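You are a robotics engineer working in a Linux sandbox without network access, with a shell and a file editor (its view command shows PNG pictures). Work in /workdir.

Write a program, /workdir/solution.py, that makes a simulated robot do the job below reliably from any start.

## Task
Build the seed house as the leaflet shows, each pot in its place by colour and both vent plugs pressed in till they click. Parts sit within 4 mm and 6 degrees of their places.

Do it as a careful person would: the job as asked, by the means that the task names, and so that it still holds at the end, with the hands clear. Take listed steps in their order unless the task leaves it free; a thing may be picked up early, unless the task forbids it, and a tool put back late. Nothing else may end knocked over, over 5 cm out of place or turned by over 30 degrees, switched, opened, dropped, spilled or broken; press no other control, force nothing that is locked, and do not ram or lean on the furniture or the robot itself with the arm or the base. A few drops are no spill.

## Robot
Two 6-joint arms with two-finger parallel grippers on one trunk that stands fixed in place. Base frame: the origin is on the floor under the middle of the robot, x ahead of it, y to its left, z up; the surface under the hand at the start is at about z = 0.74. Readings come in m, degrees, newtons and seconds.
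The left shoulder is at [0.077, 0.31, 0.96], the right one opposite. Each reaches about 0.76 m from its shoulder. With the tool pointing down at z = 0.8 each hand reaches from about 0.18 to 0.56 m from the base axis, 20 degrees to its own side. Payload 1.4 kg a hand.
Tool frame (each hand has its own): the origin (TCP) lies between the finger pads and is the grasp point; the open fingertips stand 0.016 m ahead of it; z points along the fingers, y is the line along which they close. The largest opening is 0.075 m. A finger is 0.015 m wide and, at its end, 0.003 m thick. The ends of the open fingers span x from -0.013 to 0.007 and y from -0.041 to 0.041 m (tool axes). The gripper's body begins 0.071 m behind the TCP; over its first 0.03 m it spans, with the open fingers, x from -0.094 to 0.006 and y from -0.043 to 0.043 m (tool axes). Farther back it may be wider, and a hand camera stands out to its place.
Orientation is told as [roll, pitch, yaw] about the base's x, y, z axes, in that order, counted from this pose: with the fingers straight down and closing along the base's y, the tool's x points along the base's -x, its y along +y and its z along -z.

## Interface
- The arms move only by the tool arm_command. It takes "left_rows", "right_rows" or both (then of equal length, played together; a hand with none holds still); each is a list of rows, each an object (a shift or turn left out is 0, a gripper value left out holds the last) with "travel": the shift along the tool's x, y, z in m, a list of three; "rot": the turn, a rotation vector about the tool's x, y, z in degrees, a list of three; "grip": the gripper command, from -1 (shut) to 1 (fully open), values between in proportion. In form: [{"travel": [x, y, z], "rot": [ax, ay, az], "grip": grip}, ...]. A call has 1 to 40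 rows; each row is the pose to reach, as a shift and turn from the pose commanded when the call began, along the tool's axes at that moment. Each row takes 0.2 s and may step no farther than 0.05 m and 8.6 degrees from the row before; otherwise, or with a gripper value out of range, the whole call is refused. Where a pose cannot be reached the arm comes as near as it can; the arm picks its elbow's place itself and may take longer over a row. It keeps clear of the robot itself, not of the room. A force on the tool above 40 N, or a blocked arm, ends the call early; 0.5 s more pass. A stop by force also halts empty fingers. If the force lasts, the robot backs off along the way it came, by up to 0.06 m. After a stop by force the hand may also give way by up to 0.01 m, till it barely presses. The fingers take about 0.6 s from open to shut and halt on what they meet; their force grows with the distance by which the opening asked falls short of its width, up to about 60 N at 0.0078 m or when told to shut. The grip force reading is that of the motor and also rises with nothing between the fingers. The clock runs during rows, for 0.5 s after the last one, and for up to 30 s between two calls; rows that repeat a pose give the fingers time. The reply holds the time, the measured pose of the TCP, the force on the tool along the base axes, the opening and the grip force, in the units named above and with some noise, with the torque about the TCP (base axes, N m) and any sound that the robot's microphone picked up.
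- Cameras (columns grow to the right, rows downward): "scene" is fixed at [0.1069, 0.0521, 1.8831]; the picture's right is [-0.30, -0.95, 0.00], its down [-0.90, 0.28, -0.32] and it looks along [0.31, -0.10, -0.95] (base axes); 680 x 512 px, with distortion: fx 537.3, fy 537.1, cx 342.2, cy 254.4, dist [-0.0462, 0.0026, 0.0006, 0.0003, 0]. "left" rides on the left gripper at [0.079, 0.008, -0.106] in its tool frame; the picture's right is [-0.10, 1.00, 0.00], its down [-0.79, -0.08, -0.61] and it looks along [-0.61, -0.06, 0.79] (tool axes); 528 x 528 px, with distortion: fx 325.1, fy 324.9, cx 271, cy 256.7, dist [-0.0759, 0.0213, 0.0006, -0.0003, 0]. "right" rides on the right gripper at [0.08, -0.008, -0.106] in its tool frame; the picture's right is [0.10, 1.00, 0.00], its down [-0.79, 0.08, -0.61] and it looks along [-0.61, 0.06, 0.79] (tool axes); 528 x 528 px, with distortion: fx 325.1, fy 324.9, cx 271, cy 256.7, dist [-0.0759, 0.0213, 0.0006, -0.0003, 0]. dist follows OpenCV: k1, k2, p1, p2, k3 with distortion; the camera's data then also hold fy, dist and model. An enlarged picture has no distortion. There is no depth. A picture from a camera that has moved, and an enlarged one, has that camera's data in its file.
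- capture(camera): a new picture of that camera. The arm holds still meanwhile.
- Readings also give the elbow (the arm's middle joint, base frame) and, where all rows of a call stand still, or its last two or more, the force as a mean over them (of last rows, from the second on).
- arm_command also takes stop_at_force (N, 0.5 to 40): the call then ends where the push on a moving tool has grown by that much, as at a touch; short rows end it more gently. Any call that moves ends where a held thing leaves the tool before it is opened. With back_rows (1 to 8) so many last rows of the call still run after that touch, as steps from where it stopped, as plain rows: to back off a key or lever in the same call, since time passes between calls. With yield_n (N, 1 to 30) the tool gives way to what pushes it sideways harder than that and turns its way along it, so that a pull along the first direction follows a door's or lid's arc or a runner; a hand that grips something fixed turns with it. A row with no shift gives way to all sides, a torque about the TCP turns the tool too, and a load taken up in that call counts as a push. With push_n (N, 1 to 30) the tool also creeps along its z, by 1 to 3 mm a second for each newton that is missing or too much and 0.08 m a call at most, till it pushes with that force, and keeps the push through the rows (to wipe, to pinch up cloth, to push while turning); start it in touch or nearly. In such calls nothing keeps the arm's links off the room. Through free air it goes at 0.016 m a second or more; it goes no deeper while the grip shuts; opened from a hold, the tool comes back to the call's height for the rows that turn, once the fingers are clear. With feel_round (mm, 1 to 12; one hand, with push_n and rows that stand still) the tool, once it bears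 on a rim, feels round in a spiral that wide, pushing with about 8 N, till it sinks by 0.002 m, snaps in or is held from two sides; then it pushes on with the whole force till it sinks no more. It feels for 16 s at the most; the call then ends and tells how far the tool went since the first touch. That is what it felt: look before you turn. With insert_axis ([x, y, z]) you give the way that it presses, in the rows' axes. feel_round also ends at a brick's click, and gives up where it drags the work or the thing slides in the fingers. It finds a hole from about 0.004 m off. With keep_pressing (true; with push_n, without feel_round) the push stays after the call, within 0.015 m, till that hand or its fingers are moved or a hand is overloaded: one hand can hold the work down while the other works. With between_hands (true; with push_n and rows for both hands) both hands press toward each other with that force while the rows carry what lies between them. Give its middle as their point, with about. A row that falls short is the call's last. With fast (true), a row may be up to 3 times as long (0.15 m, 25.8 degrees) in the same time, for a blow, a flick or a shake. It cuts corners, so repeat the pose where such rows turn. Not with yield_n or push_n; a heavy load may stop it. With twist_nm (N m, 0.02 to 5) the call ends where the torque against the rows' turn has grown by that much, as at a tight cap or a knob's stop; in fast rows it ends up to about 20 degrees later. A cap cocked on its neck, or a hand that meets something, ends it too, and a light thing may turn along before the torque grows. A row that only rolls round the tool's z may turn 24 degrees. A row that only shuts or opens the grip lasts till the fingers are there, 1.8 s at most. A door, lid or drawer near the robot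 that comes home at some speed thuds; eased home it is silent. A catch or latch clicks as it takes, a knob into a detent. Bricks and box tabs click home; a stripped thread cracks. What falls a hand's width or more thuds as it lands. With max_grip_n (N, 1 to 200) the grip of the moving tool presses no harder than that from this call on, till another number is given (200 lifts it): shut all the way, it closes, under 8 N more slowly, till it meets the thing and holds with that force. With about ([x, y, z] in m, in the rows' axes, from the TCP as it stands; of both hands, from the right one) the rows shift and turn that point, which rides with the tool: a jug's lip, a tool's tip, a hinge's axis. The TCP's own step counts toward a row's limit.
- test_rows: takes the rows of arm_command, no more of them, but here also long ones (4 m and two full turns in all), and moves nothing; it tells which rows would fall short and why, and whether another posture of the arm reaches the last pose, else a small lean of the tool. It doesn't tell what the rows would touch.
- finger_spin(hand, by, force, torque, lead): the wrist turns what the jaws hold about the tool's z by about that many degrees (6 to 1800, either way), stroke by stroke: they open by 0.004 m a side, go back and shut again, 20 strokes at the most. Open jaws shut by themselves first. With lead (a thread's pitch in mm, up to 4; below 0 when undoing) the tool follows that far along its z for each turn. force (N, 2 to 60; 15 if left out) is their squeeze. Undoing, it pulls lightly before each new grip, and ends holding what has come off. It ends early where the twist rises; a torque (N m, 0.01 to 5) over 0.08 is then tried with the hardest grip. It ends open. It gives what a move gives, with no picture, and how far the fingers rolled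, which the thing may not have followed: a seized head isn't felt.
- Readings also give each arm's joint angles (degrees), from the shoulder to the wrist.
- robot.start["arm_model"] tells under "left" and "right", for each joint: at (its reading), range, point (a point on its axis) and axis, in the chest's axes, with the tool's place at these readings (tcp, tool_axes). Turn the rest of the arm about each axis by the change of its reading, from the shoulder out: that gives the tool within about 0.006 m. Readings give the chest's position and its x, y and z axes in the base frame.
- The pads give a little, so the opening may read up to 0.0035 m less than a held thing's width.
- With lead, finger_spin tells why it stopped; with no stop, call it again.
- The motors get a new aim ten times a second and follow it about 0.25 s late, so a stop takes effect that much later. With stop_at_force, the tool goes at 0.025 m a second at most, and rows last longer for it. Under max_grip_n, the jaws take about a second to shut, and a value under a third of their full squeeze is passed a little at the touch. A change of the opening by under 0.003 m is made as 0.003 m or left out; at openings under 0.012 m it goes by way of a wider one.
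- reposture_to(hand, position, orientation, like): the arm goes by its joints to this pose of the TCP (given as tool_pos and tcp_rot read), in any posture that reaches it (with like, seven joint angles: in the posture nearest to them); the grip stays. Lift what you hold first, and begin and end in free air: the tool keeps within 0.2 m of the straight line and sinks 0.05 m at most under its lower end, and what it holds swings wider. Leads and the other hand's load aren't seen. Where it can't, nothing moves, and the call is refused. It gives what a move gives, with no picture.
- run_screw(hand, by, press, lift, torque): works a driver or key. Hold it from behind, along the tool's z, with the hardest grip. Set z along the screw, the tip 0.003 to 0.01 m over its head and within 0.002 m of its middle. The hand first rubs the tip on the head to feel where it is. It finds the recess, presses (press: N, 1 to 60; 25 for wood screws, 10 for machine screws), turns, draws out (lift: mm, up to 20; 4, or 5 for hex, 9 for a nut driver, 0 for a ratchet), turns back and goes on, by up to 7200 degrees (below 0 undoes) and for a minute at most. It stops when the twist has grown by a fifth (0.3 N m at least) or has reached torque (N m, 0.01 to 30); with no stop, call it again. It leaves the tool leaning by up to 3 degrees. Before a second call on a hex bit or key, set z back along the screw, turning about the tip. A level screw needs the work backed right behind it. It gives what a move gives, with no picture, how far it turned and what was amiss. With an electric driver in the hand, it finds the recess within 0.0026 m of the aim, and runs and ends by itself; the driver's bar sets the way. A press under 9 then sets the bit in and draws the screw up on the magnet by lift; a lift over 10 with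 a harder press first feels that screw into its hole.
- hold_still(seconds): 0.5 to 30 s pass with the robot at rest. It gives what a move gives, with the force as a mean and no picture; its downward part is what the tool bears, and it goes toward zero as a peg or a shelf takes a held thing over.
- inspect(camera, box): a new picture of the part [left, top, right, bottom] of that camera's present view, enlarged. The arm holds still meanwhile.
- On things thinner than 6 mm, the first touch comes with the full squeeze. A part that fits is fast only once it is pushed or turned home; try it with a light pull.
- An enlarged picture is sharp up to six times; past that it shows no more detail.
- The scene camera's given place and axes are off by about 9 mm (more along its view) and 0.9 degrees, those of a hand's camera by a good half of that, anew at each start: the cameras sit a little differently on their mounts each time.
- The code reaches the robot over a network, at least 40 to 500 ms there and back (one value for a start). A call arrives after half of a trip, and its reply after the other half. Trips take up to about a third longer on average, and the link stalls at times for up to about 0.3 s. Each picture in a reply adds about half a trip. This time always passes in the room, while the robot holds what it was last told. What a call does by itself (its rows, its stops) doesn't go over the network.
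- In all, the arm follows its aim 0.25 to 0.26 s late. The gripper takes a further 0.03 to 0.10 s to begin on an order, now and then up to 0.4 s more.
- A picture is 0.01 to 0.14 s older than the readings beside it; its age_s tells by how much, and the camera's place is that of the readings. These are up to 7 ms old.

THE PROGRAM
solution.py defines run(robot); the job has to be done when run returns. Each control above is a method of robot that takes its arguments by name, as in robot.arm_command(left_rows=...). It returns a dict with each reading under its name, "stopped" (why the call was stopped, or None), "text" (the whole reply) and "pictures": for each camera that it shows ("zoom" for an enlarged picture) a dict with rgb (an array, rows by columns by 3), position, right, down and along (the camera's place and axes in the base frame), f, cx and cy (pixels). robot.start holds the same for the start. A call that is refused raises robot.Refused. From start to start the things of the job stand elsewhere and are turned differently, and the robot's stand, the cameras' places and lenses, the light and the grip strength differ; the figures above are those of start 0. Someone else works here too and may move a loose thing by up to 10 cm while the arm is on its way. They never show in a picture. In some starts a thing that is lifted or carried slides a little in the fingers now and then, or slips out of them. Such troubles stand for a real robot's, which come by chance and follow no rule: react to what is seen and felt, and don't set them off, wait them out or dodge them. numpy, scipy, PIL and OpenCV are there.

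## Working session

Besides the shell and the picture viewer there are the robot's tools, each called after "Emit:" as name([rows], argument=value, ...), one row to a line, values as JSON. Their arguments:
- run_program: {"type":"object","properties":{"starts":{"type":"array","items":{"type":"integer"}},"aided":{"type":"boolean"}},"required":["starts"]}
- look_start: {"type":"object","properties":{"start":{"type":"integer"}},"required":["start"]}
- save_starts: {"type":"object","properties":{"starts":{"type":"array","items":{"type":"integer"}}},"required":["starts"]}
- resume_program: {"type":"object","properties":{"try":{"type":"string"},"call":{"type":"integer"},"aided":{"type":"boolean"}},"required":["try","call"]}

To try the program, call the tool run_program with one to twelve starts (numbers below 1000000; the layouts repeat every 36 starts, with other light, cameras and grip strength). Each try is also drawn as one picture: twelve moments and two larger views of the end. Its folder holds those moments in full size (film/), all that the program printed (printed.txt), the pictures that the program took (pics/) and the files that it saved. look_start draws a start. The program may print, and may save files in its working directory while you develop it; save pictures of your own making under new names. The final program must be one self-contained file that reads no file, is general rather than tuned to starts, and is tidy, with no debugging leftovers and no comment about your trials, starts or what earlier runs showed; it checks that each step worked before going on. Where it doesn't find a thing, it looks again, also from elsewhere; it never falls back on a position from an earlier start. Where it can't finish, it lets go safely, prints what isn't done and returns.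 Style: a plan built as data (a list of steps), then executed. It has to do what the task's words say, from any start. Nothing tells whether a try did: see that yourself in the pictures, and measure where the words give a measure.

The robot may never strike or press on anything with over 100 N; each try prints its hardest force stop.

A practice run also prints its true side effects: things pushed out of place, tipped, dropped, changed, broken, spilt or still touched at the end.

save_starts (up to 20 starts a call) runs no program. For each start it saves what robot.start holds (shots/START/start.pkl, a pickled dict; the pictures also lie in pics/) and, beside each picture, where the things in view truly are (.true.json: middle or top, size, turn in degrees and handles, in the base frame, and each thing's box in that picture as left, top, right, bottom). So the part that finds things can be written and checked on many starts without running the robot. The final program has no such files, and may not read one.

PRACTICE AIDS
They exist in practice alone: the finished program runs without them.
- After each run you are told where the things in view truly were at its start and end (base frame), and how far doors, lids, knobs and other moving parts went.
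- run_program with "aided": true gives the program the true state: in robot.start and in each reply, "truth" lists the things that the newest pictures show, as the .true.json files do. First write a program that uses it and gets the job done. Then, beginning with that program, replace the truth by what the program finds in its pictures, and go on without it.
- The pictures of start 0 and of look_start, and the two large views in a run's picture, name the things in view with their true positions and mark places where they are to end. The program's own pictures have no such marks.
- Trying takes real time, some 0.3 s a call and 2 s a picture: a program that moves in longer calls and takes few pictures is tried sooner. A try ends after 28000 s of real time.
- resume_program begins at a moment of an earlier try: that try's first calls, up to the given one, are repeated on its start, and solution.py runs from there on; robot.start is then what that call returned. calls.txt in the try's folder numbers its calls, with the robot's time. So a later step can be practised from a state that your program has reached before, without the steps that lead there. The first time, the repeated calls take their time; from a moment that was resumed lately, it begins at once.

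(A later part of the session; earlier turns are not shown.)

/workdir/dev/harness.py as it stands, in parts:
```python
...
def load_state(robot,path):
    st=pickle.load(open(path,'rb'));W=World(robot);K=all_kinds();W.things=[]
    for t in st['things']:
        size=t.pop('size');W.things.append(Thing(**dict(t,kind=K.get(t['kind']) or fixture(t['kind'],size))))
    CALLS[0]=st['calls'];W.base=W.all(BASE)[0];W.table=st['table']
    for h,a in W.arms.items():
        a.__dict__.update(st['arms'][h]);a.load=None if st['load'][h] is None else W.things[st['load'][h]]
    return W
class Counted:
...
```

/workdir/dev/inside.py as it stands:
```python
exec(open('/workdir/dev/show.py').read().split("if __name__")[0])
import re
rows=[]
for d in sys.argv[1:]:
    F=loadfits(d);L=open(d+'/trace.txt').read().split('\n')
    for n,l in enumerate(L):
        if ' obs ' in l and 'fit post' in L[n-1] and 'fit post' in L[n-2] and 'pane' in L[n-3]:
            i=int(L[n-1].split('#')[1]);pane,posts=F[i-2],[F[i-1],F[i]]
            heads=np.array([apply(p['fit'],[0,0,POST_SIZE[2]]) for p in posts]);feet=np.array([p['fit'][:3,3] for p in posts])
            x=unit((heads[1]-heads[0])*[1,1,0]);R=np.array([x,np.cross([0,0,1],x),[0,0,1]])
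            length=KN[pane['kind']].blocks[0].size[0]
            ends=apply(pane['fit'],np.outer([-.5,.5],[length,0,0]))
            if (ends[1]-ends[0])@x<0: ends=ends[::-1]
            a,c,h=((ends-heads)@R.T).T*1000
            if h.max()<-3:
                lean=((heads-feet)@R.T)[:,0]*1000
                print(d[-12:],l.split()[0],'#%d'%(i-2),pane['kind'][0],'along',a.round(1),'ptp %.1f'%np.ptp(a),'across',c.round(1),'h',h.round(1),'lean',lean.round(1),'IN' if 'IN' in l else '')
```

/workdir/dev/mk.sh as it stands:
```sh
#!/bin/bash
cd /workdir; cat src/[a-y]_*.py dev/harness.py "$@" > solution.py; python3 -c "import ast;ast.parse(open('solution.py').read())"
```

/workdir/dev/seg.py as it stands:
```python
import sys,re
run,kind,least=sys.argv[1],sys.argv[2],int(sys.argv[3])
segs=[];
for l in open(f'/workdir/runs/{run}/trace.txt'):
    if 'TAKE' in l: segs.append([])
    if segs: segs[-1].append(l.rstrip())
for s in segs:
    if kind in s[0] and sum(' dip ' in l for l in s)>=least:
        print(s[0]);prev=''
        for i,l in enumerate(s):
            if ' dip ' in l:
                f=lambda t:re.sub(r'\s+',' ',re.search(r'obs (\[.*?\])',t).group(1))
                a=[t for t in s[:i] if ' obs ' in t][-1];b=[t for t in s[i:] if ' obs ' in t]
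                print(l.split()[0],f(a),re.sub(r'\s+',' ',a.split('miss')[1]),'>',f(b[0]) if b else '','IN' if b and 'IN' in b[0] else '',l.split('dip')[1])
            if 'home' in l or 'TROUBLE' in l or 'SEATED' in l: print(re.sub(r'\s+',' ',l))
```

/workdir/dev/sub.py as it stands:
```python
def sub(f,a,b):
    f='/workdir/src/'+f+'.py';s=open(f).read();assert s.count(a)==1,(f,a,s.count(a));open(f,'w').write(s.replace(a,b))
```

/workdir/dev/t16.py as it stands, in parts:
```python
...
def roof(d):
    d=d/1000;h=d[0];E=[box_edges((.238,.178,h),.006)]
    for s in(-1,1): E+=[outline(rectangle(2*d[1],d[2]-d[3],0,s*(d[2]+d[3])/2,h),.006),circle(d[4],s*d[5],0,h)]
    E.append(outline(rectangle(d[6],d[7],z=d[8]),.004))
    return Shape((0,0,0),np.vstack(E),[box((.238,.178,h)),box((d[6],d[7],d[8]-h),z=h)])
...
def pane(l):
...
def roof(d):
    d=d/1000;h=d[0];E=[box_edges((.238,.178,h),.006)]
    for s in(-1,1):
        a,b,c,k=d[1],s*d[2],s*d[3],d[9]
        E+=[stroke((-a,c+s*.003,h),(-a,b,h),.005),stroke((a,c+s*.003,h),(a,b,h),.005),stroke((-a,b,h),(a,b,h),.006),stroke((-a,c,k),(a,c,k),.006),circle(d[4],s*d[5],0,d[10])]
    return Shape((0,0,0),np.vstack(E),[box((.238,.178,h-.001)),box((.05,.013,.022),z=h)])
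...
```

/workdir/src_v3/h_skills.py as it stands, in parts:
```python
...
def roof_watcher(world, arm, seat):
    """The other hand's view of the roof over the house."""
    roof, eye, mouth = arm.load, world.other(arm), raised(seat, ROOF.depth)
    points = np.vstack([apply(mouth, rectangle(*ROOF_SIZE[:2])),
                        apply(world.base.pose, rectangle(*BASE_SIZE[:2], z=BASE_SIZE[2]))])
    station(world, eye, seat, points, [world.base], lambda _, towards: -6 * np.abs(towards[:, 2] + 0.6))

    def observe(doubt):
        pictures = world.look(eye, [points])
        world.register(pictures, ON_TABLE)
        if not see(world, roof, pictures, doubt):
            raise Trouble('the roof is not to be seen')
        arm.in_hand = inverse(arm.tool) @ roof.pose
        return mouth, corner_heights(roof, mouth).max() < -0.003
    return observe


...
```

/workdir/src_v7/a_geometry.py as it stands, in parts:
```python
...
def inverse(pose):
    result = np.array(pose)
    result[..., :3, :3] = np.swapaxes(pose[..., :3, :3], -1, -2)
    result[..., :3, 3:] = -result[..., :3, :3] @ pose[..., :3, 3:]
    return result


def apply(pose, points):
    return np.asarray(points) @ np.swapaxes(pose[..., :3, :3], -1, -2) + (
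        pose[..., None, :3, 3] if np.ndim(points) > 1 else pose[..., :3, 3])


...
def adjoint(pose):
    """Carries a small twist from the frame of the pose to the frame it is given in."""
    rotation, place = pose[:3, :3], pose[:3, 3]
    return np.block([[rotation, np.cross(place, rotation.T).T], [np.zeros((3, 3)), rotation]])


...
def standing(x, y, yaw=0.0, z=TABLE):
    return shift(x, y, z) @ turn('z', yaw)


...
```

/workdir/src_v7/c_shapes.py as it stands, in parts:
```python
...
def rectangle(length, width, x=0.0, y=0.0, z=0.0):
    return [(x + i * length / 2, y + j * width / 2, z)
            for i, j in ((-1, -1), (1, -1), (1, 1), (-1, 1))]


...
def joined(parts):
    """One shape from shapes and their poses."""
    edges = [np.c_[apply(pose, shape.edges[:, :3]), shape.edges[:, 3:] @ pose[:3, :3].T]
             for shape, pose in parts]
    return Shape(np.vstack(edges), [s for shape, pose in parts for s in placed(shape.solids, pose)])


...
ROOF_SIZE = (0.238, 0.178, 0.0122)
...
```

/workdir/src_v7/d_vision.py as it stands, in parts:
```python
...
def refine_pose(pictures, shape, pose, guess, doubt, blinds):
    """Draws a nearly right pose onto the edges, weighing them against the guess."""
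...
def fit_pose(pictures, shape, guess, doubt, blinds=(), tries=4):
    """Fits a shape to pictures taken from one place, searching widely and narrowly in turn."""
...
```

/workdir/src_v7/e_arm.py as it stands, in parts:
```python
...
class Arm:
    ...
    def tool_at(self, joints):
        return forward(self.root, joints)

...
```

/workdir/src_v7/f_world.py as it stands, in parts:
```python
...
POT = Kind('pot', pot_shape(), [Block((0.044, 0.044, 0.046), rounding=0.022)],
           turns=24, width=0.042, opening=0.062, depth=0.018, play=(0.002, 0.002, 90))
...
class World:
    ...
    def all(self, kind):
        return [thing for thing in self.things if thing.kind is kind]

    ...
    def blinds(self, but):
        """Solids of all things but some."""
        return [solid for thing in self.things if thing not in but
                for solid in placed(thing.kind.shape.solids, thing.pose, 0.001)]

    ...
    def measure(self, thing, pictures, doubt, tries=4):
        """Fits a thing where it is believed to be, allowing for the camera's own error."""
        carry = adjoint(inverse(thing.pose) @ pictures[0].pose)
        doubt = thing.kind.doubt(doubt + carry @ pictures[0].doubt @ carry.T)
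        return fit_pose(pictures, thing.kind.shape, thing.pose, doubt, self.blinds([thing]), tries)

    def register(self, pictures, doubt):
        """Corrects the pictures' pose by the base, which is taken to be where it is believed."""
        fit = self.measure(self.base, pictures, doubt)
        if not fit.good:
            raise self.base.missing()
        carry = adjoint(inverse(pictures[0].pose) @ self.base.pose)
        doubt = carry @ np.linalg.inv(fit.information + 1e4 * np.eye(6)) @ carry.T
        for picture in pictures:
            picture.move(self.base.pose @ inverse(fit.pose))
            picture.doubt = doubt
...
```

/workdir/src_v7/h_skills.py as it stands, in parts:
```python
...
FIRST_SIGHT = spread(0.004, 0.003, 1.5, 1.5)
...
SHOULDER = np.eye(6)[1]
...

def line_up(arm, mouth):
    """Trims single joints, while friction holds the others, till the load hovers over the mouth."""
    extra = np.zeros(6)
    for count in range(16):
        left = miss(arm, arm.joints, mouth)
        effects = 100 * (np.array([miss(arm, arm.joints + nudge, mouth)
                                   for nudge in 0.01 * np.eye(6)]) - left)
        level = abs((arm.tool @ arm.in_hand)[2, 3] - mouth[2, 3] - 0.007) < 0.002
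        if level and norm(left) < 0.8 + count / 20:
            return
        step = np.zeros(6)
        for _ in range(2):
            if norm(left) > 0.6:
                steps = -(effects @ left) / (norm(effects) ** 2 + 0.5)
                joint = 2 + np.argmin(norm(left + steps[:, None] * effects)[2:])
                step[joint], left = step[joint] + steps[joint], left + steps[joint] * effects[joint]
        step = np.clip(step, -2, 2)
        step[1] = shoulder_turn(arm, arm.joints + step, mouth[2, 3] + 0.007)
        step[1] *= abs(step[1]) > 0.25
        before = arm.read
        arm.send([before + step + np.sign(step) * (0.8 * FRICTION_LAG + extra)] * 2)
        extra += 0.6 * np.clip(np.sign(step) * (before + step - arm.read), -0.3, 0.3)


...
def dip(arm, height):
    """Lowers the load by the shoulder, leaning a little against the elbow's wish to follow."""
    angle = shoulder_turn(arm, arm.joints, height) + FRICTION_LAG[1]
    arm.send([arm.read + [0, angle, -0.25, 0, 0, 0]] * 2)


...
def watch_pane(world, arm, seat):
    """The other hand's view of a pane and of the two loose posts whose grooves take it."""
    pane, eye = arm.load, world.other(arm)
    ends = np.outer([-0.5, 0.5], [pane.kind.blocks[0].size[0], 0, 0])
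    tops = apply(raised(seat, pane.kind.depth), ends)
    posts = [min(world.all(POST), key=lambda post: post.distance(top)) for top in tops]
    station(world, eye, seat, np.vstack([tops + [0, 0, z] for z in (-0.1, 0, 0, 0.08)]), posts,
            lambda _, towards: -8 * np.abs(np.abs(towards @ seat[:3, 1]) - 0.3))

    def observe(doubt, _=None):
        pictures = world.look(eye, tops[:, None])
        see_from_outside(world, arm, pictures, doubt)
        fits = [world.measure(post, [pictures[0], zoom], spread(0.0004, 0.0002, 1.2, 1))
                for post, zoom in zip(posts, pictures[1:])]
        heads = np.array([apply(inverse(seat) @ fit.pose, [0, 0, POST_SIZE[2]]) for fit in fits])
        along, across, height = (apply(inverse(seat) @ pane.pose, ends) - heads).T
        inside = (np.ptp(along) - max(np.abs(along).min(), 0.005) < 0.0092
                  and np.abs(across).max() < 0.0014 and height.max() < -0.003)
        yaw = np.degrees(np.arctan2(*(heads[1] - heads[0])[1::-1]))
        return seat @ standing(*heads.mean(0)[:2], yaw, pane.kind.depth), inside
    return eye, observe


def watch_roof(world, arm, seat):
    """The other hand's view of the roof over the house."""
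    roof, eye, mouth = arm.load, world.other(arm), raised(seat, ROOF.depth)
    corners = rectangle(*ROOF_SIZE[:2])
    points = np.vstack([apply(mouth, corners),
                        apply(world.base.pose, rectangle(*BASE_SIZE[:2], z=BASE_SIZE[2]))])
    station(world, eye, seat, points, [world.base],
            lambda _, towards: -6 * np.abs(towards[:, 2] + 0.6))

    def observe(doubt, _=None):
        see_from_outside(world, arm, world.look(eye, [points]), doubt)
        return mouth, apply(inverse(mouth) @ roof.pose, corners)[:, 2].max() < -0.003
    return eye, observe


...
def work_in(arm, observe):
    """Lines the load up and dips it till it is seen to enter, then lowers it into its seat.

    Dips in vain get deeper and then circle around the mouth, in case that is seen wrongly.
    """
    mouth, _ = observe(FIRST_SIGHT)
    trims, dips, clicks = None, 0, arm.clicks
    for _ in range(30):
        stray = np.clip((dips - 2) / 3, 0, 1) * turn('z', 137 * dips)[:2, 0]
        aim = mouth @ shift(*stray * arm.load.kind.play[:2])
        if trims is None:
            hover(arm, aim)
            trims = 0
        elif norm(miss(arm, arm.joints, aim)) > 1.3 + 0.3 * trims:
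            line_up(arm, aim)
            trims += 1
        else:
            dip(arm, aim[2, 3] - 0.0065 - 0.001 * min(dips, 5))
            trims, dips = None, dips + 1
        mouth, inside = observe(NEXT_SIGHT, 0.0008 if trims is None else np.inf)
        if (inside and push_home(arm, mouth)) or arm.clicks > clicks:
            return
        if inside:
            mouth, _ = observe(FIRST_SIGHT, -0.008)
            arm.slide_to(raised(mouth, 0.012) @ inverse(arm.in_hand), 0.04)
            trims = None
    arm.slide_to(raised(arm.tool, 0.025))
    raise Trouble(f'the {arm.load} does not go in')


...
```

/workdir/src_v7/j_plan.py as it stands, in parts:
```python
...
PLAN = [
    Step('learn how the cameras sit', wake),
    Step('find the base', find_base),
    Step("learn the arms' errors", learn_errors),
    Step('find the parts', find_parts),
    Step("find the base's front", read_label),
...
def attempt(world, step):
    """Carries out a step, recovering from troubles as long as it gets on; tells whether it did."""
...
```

```bash
cd /workdir && cat > /tmp/e.py <<'EOF'
exec(open('/workdir/dev/sub.py').read())
sub('f_world','''        """Fits a thing where it is believed to be, allowing for the camera's own error."""
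        carry = adjoint(inverse(thing.pose) @ pictures[0].pose)
        doubt = thing.kind.doubt(doubt + carry @ pictures[0].doubt @ carry.T)
        return fit_pose(pictures, thing.kind.shape, thing.pose, doubt, self.blinds([thing]), tries)
''','''        """Fits a thing where it is believed to be, allowing for the camera's own error.

        The pots in the base hide much of it, so they are sought along with it.
        """
        shape, pose = thing.kind.shape, thing.pose
        carry = adjoint(inverse(pose) @ pictures[0].pose)
        doubt = thing.kind.doubt(doubt + carry @ pictures[0].doubt @ carry.T)
        group = [thing] + [pot for pot in self.all(POT) if pot.built_in and thing is self.base]
        if len(group) == 1:
            return fit_pose(pictures, shape, pose, doubt, self.blinds(group), tries)
        potted = joined([(part.kind.shape, inverse(pose) @ part.pose) for part in group])
        rough = fit_pose(pictures, potted, pose, doubt, self.blinds(group), tries)
        return refine_pose(pictures, shape, rough.pose, pose, doubt, self.blinds([thing]))
''')
sub('h_skills','''def line_up(arm, mouth):''','''def sunk(load, mouth):
    """How far the highest corner of the load's underside lies below the mouth."""
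    corners = rectangle(*load.kind.blocks[0].size[:2])
    return -apply(inverse(mouth) @ load.pose, corners)[:, 2].max()


def line_up(arm, mouth):''')
sub('h_skills','''    """The other hand's view of a pane and of the two loose posts whose grooves take it."""
''','''    """The other hand's view of a pane and of the two loose posts whose grooves take it.

    A dip's arc carries the pane lengthwise, so it is aimed to be midway a little below their heads.
    """
''')
sub('h_skills','''        return seat @ standing(*heads.mean(0)[:2], yaw, pane.kind.depth), inside
''','''        arc = (inverse(seat) @ (arm.tool_at(arm.joints + SHOULDER) - arm.tool) @ arm.in_hand)[:3, 3]
        x, y, _ = heads.mean(0)
        return seat @ standing(x + 0.004 * arc[0] / arc[2], y, yaw, pane.kind.depth), inside
''')
sub('h_skills','''    corners = rectangle(*ROOF_SIZE[:2])
    points = np.vstack([apply(mouth, corners),
''','''    points = np.vstack([apply(mouth, rectangle(*ROOF_SIZE[:2])),
''')
sub('h_skills','''        return mouth, apply(inverse(mouth) @ roof.pose, corners)[:, 2].max() < -0.003
''','''        return mouth, sunk(roof, mouth) > 0.003
''')
sub('h_skills','''    Dips in vain get deeper and then circle around the mouth, in case that is seen wrongly.
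''','''    Dips in vain get their depth corrected and circle around the mouth, which may be seen wrongly.
''')
sub('h_skills','''    trims, dips, clicks = None, 0, arm.clicks
''','''    trims, dips, depth, clicks = None, 0, 0.0065, arm.clicks
''')
sub('h_skills','''            dip(arm, aim[2, 3] - 0.0065 - 0.001 * min(dips, 5))
''','''            dip(arm, aim[2, 3] - depth)
''')
sub('h_skills','''        if inside:
            mouth, _ = observe(FIRST_SIGHT, -0.008)
''','''        if trims is None:
            depth = min(depth + np.clip(0.0045 - sunk(arm.load, mouth), -0.002, 0.001), 0.0115)
        if inside:
            mouth, _ = observe(FIRST_SIGHT, -0.008)
''')
EOF
python3 /tmp/e.py; sed -n 80,112p src/f_world.py; awk 'length>100' src/*.py
cat > dev/t53.py <<'EOF'
def run(robot):
    import glob
    R=Counted(robot)
    for d,s in (('046_start126','s455'),('046_start127','s342'),('046_start110','s472'),('046_start135','s450'),('046_start117','s349'),('046_start129','s345')):
        if d[-3:]!=WHICH: continue
        W=load_state(R,'/workdir/runs/%s/%s.pkl'%(d,s))
        for step in PLAN[9:11]: attempt(W,step)
EOF
for r in 126 127 110 135 117 129; do grep "TAKE.*pane" runs/046_start$r/trace.txt | cut -c1-60; done; grep -n "^ *45[456]" runs/046_start126/calls.txt | cut -c1-100
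```

```text
    return Kind(name, Shape(np.zeros((0, 6)), []), [Block(size)])


UNSEEN, FAR_SIDE = zone('unseen', (0.8, 1.8, 0.16)), zone('far side', (0.4, 1.8, 0.3))

BASE = Kind('base', base_shape(), [Block(BASE_SIZE)], turns=2, width=0.028, opening=0.046)
BASE.grips = np.array([standing(*web, z=0.033) @ turn('y', -lean) @ DOWN for lean in range(0, 41, 5)
                       for web in ((0, 0, 0), (0.032, 0.032, 90), (-0.032, -0.032, 90))])

POT = Kind('pot', pot_shape(), [Block((0.044, 0.044, 0.046), rounding=0.022)],
           turns=24, width=0.042, opening=0.062, depth=0.018, play=(0.002, 0.002, 90))
POT.add_grips([(0, 0, 0.042)], range(-30, 61, 5))

POST = Kind('post', post_shape(), [Block(POST_SIZE)],
            turns=4, width=0.0195, opening=0.040, depth=0.0223, play=(0.001, 0.001, 1.5))
POST.add_grips([(0, 0, 0.105)], range(-20, 51, 5))

PANES = LONG_PANE, SHORT_PANE = pane_kind('long pane', 0.198), pane_kind('short pane', 0.138)

ROOF = Kind('roof', roof_shape(), [Block(ROOF_SIZE), Block(HANDLE_SIZE, ROOF_SIZE[2])],
            turns=2, width=0.0136, opening=0.072, depth=0.008, play=(0.001, 0.001, 0.4))
ROOF.add_grips([(0, 0, 0.0315)], range(-20, 51, 5))
ROOF.add_grips([(0, 0, 0.0315)], range(0, 51, 5), yaw=90)

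PLUG = Kind('plug', plug_shape(),
            [Block((0.036, 0.036, 0.009), 0, 0.018), Block((0.022, 0.022, 0.016), 0.009, 0.011)],
            turns=24, width=0.021, opening=0.040, depth=0.006, play=(0.001, 0.001, 90))
PLUG.add_grips([(0, 0, 0.028)], range(-10, 21, 5))
PLUG.add_grips([(-0.006, 0, 0.0265)], range(25, 56, 5))

ON_TABLE = spread(0.003, 0.0007, 0.3, 1.5)
FROM_AFAR = spread(0.006, 0.001, 0.5, 3)

 339 TAKE long pane right cost 0.08 lean 25 [ 0.45 -0.15] ->
 378 TAKE long pane left cost 0.16 lean 35 [ 0.45 -0.11] -> 
 415 TAKE short pane left cost 0.09 lean 25 [ 0.45 -0.08] ->
 455 TAKE short pane left cost 0.04 lean 20 [ 0.46 -0.04] ->
 314 TAKE long pane right cost 0.11 lean 25 [ 0.38 -0.12] ->
 342 TAKE long pane left cost 0.07 lean 15 [ 0.37 -0.08] -> 
 568 TAKE short pane left cost 0.11 lean 20 [ 0.36 -0.05] ->
 609 TAKE short pane left cost 0.04 lean 10 [ 0.35 -0.01] ->
 372 TAKE long pane right cost 0.14 lean 35 [ 0.39 -0.25] ->
 414 TAKE long pane right cost 0.05 lean 20 [ 0.39 -0.21] ->
 440 TAKE short pane right cost 0.06 lean 15 [ 0.4  -0.18] -
 472 TAKE short pane left cost 0.11 lean 35 [ 0.4  -0.14] ->
 363 TAKE long pane right cost 0.19 lean 35 [ 0.43 -0.36] ->
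 397 TAKE long pane right cost 0.07 lean 15 [ 0.43 -0.32] ->
 423 TAKE short pane right cost 0.08 lean 25 [ 0.43 -0.28] -
 450 TAKE short pane right cost 0.02 lean 15 [ 0.43 -0.25] -
 259 TAKE long pane right cost 0.09 lean 25 [ 0.52 -0.19] ->
 290 TAKE long pane right cost 0.05 lean 15 [ 0.52 -0.15] ->
 323 TAKE short pane right cost 0.11 lean 25 [ 0.52 -0.08] -
 349 TAKE short pane right cost 0.03 lean 15 [ 0.52 -0.12] -
 287 TAKE long pane right cost 0.13 lean 30 [ 0.39 -0.24] ->
 313 TAKE long pane right cost 0.04 lean 15 [ 0.39 -0.2 ] ->
 344 TAKE short pane right cost 0.05 lean 15 [ 0.39 -0.16] -
 391 TAKE short pane left cost 0.03 lean 10 [ 0.32 -0.04] ->
 528 TAKE short pane left cost 0.10 lean 25 [ 0.39 -0.13] ->
454:454 858.4 s arm_command
455:455 858.7 s capture
456:456 863.9 s arm_command
```

```bash
cd /workdir && cat > dev/t53.py <<'EOF'
def run(robot):
    R=Counted(robot);R.start=robot.start|robot.hold_still(seconds=0.5)
    W=load_state(R,'/workdir/runs/%s.pkl'%WHICH)
    for step in PLAN[9:11]: attempt(W,step)
EOF
echo "WHICH='046_start126/s415'" > /tmp/w.py; dev/mk.sh dev/full.py dev/t53.py /tmp/w.py
```

```text
(no output)
```

Emit:
resume_program(try="046_start126", call=415)

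```text
start 126: the program ran to its end; ended at 921 s after 75 calls; force stops 0; side effects: none; picture: runs/047_start126/film.png
truly, at the start (base frame, m): seed house base middle [0.494, 0.136, 0.754], turned -89.0 degrees; seedling pot middle [0.302, 0.24, 0.763], turned 129.0 degrees; seedling pot middle [0.445, 0.313, 0.763], turned -33.0 degrees; seedling pot middle [0.381, 0.555, 0.763], turned -166.0 degrees; seedling pot middle [0.524, 0.336, 0.763], turned 32.0 degrees; seedling pot middle [0.377, 0.415, 0.763], turned 150.0 degrees; seedling pot middle [0.362, 0.319, 0.763], turned -97.0 degrees; corner post middle [0.55, -0.272, 0.808], turned -114.0 degrees; corner post middle [0.597, -0.294, 0.808], turned -114.0 degrees; corner post middle [0.502, -0.251, 0.808], turned -114.0 degrees; corner post middle [0.455, -0.229, 0.808], turned -114.0 degrees; long pane middle [0.452, -0.145, 0.796], turned -3.0 degrees; long pane middle [0.453, -0.109, 0.796], turned -3.0 degrees; short pane middle [0.455, -0.073, 0.796], turned -3.0 degrees; short pane middle [0.457, -0.037, 0.796], turned -3.0 degrees; seed house roof middle [0.581, 0.607, 0.758], turned 56.0 degrees
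truly, at the end (base frame, m): seed house base middle [0.305, 0.138, 0.754], turned -90.0 degrees; seedling pot middle [0.273, 0.14, 0.773], turned 24.0 degrees; seedling pot middle [0.336, 0.139, 0.773], turned -94.0 degrees; seedling pot middle [0.337, 0.075, 0.773], turned 86.0 degrees; seedling pot middle [0.273, 0.203, 0.773], turned -28.0 degrees; seedling pot middle [0.337, 0.203, 0.773], turned 105.0 degrees; seedling pot middle [0.272, 0.076, 0.773], turned 142.0 degrees; corner post middle [0.379, 0.033, 0.808], turned 0.0 degrees; corner post middle [0.23, 0.034, 0.808], turned -1.0 degrees; corner post middle [0.231, 0.244, 0.808], turned 0.0 degrees; corner post middle [0.381, 0.243, 0.808], turned -1.0 degrees; long pane middle [0.23, 0.138, 0.818], turned 89.0 degrees; long pane middle [0.38, 0.139, 0.818], turned -91.0 degrees; short pane middle [0.304, 0.033, 0.818], turned 0.0 degrees; short pane middle [0.306, 0.244, 0.818], turned 0.0 degrees; seed house roof middle [0.581, 0.607, 0.758], turned 56.0 degrees
```

```bash
cd /workdir && python3 dev/seg.py 047_start126 "pane" 1 | cut -c1-200; python3 dev/inside.py runs/047_start126; echo "WHICH='046_start127/s342'" > /tmp/w.py; dev/mk.sh dev/full.py dev/t53.py /tmp/w.py
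```

```text
 415 TAKE short pane left cost 0.09 lean 25 [ 0.45 -0.08] -> [0.3  0.03 0.77]
434 [ 0.3 -1.2 5.7 -0.4 -0.4 -0. ]  [-0.3 -0.1 -0. ] > [-1.9 0.5 -8.2 1.6 1.1 -0. ] IN  [-1.9  3.8 -2.2]
 438 home True [-1.8 -1.3 1.6 -0. 0.4 -0.5]
 441 SEATED short pane [ 0.5 -2.3 -2.1 -1.8 -0.6 0.3]
 441 TAKE short pane left cost 0.04 lean 20 [ 0.46 -0.04] -> [0.31 0.24 0.77]
467 [ 1.4 -1. 6.9 -1. -1.4 -0.1]  [-0.5 -0.6 -0.3] > [-4.1 -0. -9.2 -0.1 2.6 0. ]   [-5.8  1.3 -5.3]
482 [ 3.2 -1. 6.9 -0.5 -1.5 -0.1]  [ 0.4 -0.6 -0.3] > [-3.1 0.1 -8.9 0.3 2.3 -0. ] IN  [-2.5  0.3 -0.6]
 486 home True [-1.5 0.1 2.7 0.1 0.8 0.2]
 489 SEATED short pane [ 0.1 0.5 1.3 0.1 0.2 -0.1]
047_start126 437 #10 s along [ 5.2 -7.5] ptp 12.8 across [0.4 0.5] h [ -8.8 -11.3] lean [-0.1  0.5] IN
047_start126 470 #29 s along [ 5.1 -9.8] ptp 14.9 across [-0.1  0. ] h [ -7.2 -13.4] lean [-2.6  0.3] 
047_start126 485 #41 s along [ 5.  -7.8] ptp 12.7 across [0.  0.1] h [ -7.4 -12.8] lean [-0.8  0.4] IN
```

Emit:
resume_program(try="046_start127", call=342)

```text
start 127: the program ran to its end; ended at 914 s after 160 calls; force stops 0; side effects: none; picture: runs/048_start127/film.png
truly, at the start (base frame, m): seed house base middle [0.445, 0.155, 0.754], turned 9.0 degrees; seedling pot middle [0.263, 0.257, 0.763], turned 171.0 degrees; seedling pot middle [0.491, 0.311, 0.763], turned -180.0 degrees; seedling pot middle [0.27, 0.449, 0.763], turned -152.0 degrees; seedling pot middle [0.426, 0.385, 0.763], turned 53.0 degrees; seedling pot middle [0.344, 0.42, 0.763], turned 173.0 degrees; seedling pot middle [0.343, 0.336, 0.763], turned 131.0 degrees; corner post middle [0.518, -0.254, 0.808], turned -79.0 degrees; corner post middle [0.569, -0.245, 0.808], turned -79.0 degrees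; corner post middle [0.467, -0.264, 0.808], turned -79.0 degrees; corner post middle [0.416, -0.274, 0.808], turned -79.0 degrees; long pane middle [0.383, -0.119, 0.796], turned 17.0 degrees; long pane middle [0.372, -0.084, 0.796], turned 17.0 degrees; short pane middle [0.362, -0.05, 0.796], turned 17.0 degrees; short pane middle [0.351, -0.016, 0.796], turned 17.0 degrees; seed house roof middle [0.505, 0.637, 0.758], turned 118.0 degrees
truly, at the end (base frame, m): seed house base middle [0.323, 0.14, 0.754], turned 1.0 degrees; seedling pot middle [0.258, 0.173, 0.773], turned 155.0 degrees; seedling pot middle [0.387, 0.111, 0.773], turned 136.0 degrees; seedling pot middle [0.259, 0.109, 0.773], turned 88.0 degrees; seedling pot middle [0.385, 0.174, 0.773], turned 23.0 degrees; seedling pot middle [0.323, 0.11, 0.773], turned 99.0 degrees; seedling pot middle [0.322, 0.174, 0.773], turned 117.0 degrees; corner post middle [0.219, 0.065, 0.808], turned -89.0 degrees; corner post middle [0.217, 0.215, 0.808], turned 0.0 degrees; corner post middle [0.429, 0.068, 0.808], turned 2.0 degrees; corner post middle [0.427, 0.218, 0.808], turned 1.0 degrees; long pane middle [0.324, 0.066, 0.818], turned 1.0 degrees; long pane middle [0.322, 0.217, 0.818], turned 1.0 degrees; short pane middle [0.428, 0.144, 0.818], turned -89.0 degrees; short pane middle [0.218, 0.14, 0.818], turned -89.0 degrees; seed house roof middle [0.505, 0.637, 0.758], turned 118.0 degrees
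```

```bash
cd /workdir && python3 dev/seg.py 048_start127 "pane" 1 | cut -c1-200; python3 dev/inside.py runs/048_start127; echo "WHICH='046_start110/s472'" > /tmp/w.py; dev/mk.sh dev/full.py dev/t53.py /tmp/w.py
```

```text
 342 TAKE long pane left cost 0.07 lean 15 [ 0.37 -0.08] -> [0.32 0.21 0.77]
371 [ 2.8 -0.6 5.8 -1.2 -1.9 -0.2]  [ 0.5 0.1 -0.6] > [-0. 0.5 -8.9 -0.2 1.2 -0.2]   [-1.4  0.9  0.6]
386 [ 1.5 -0.5 5.9 -1. -1.6 0.2]  [-0.2 0.2 0.7] > [-2.9 -0. -6.2 -0.1 1.1 0.1] IN  [-2.5  0.1 -0.6]
 390 home True [-1.7 -0.7 2.3 -0.1 0.4 0.1]
 393 SEATED long pane [-0.2 0.5 0.6 0.7 -0.1 0.4]
 393 TAKE short pane left cost 0.11 lean 20 [ 0.36 -0.05] -> [0.43 0.14 0.77]
418 [ 0.4 1. 5.5 1.3 -0.8 -0.1]  [-0. -0.2 -0.4] > [-0.8 -0.5 -5.3 -0. -0.3 -0. ] IN  [-3.   1.3 -1. ]
 422 home True [-0.1 1.2 0.6 0.2 0. -0. ]
 425 SEATED short pane [ 0.1 -0.4 -0.6 -0.1 -0.2 -0.3]
 425 TAKE short pane left cost 0.04 lean 10 [ 0.35 -0.01] -> [0.22 0.14 0.77]
446 [ 1.2 1.6 7.4 1.7 -1.9 0.1]  [-0.6 -0.5 0.2] > [-2.5 -1.4 -8.3 -1.3 1.5 -1.4]   [-0.8  2.9 -2.5]
461 [ 1.6 1.5 6.9 1.7 -1.5 0.2]  [-0.3 -0.5 0.5] > [-3.8 -1.1 -6.8 -0.3 0.5 0.4]   [-2.   0.3 -0.2]
480 [ 2. 1.4 7.4 1.3 -0.7 -0.2]  [-0.2 -0.8 -0.6] > [-1.5 -0.1 -3.2 -0.7 1.6 -0.3]   [ 0.3 -0.4 -0.3]
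494 [ 2.6 2.1 6.5 1.6 -1.7 0.1]  [0.2 0.5 0.2] > [-1.1 -0.2 -4.1 -0.3 0.5 -0.2] IN  [-2.   1.2 -1.6]
 498 home True [ 0.9 0.8 1.3 -0.1 0.1 0.1]
 501 SEATED short pane [ 0.1 -0.7 1.2 -0.5 -0.6 0.9]
048_start127 374 #15 l along [10.2 -7.1] ptp 17.3 across [0.9 0.1] h [ -7.9 -12.2] lean [-4.2  0.8] 
048_start127 389 #27 l along [ 4.7 -7.5] ptp 12.3 across [-0.1  0.1] h [-6.  -9.2] lean [0.4 1. ] IN
048_start127 421 #43 s along [ 6.4 -7.1] ptp 13.5 across [-0.5 -0.5] h [-6.9 -6.2] lean [-0.7  0.7] IN
048_start127 449 #59 s along [  8.1 -10.1] ptp 18.2 across [ 0.3 -3.1] h [ -7.7 -11.7] lean [-5.5  0.2] 
048_start127 464 #71 s along [ 4.1 -8.7] ptp 12.8 across [-1.7 -0.6] h [-7.2 -9.1] lean [-0.3  0.2] 
048_start127 497 #95 s along [ 7.3 -6.7] ptp 14.0 across [ 0.1 -0.5] h [-4.7 -6.2] lean [-1.5  0.2] IN
```

Emit:
resume_program(try="046_start110", call=472)

```text
start 110: the program ran to its end; ended at 829 s after 28 calls; force stops 0; side effects: none; picture: runs/049_start110/film.png
truly, at the start (base frame, m): seed house base middle [0.495, 0.036, 0.754], turned 87.0 degrees; seedling pot middle [0.226, 0.125, 0.763], turned -10.0 degrees; seedling pot middle [0.353, 0.135, 0.763], turned -3.0 degrees; seedling pot middle [0.379, 0.376, 0.763], turned 21.0 degrees; seedling pot middle [0.466, 0.292, 0.763], turned -23.0 degrees; seedling pot middle [0.222, 0.261, 0.763], turned 93.0 degrees; seedling pot middle [0.33, 0.237, 0.763], turned 132.0 degrees; corner post middle [0.465, -0.349, 0.808], turned -65.0 degrees; corner post middle [0.512, -0.327, 0.808], turned -65.0 degrees; corner post middle [0.418, -0.371, 0.808], turned -65.0 degrees; corner post middle [0.371, -0.393, 0.808], turned -65.0 degrees; long pane middle [0.392, -0.246, 0.796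], turned -3.0 degrees; long pane middle [0.394, -0.21, 0.796], turned -3.0 degrees; short pane middle [0.396, -0.174, 0.796], turned -3.0 degrees; short pane middle [0.398, -0.138, 0.796], turned -3.0 degrees; seed house roof middle [0.396, 0.549, 0.758], turned 167.0 degrees
truly, at the end (base frame, m): seed house base middle [0.367, 0.04, 0.754], turned 80.0 degrees; seedling pot middle [0.323, -0.017, 0.773], turned 70.0 degrees; seedling pot middle [0.334, 0.046, 0.773], turned -73.0 degrees; seedling pot middle [0.344, 0.108, 0.773], turned -79.0 degrees; seedling pot middle [0.386, -0.028, 0.773], turned -48.0 degrees; seedling pot middle [0.396, 0.035, 0.773], turned 175.0 degrees; seedling pot middle [0.407, 0.098, 0.773], turned -177.0 degrees; corner post middle [0.274, -0.052, 0.809], turned -10.0 degrees; corner post middle [0.422, -0.077, 0.809], turned -99.0 degrees; corner post middle [0.309, 0.156, 0.808], turned -8.0 degrees; corner post middle [0.457, 0.131, 0.808], turned -11.0 degrees; long pane middle [0.44, 0.026, 0.818], turned 80.0 degrees; long pane middle [0.292, 0.051, 0.818], turned 80.0 degrees; short pane middle [0.349, -0.065, 0.818], turned -10.0 degrees; short pane middle [0.383, 0.144, 0.818], turned -9.0 degrees; seed house roof middle [0.396, 0.549, 0.758], turned 167.0 degrees
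```

```bash
cd /workdir && python3 dev/seg.py 049_start110 "pane" 1 | cut -c1-200; cat > /tmp/e.py <<'EOF'
exec(open('/workdir/dev/sub.py').read())
sub('h_skills','''            depth = min(depth + np.clip(0.0045 - sunk(arm.load, mouth), -0.002, 0.001), 0.0115)
''','''            depth = np.clip(depth + 0.001 * np.sign(0.005 - sunk(arm.load, mouth)), 0.005, 0.0115)
''')
EOF
python3 /tmp/e.py; awk 'length>100' src/*.py; dev/mk.sh dev/full.py; df -h /workdir | tail -1
```

```text
 472 TAKE short pane left cost 0.11 lean 35 [ 0.4  -0.14] -> [0.38 0.14 0.77]
490 [ 1.3 -1. 6.1 -0.4 -1.4 -0.1]  [-0.1 -0.7 -0.3] > [-2.2 0.2 -7.1 0.4 0.7 -0.2] IN  [-0.9 -0.1  0.7]
 494 home True [-1.9 -0.4 2.4 0.1 0.6 0.1]
 497 SEATED short pane [ 0.6 -1.1 4.2 0.7 -1.3 -0.4]
 499 SEATED short pane [-0.3 0.3 0.8 0.2 0.1 0.7]
/dev/vda        252G  9.9G   72G  13% /
```

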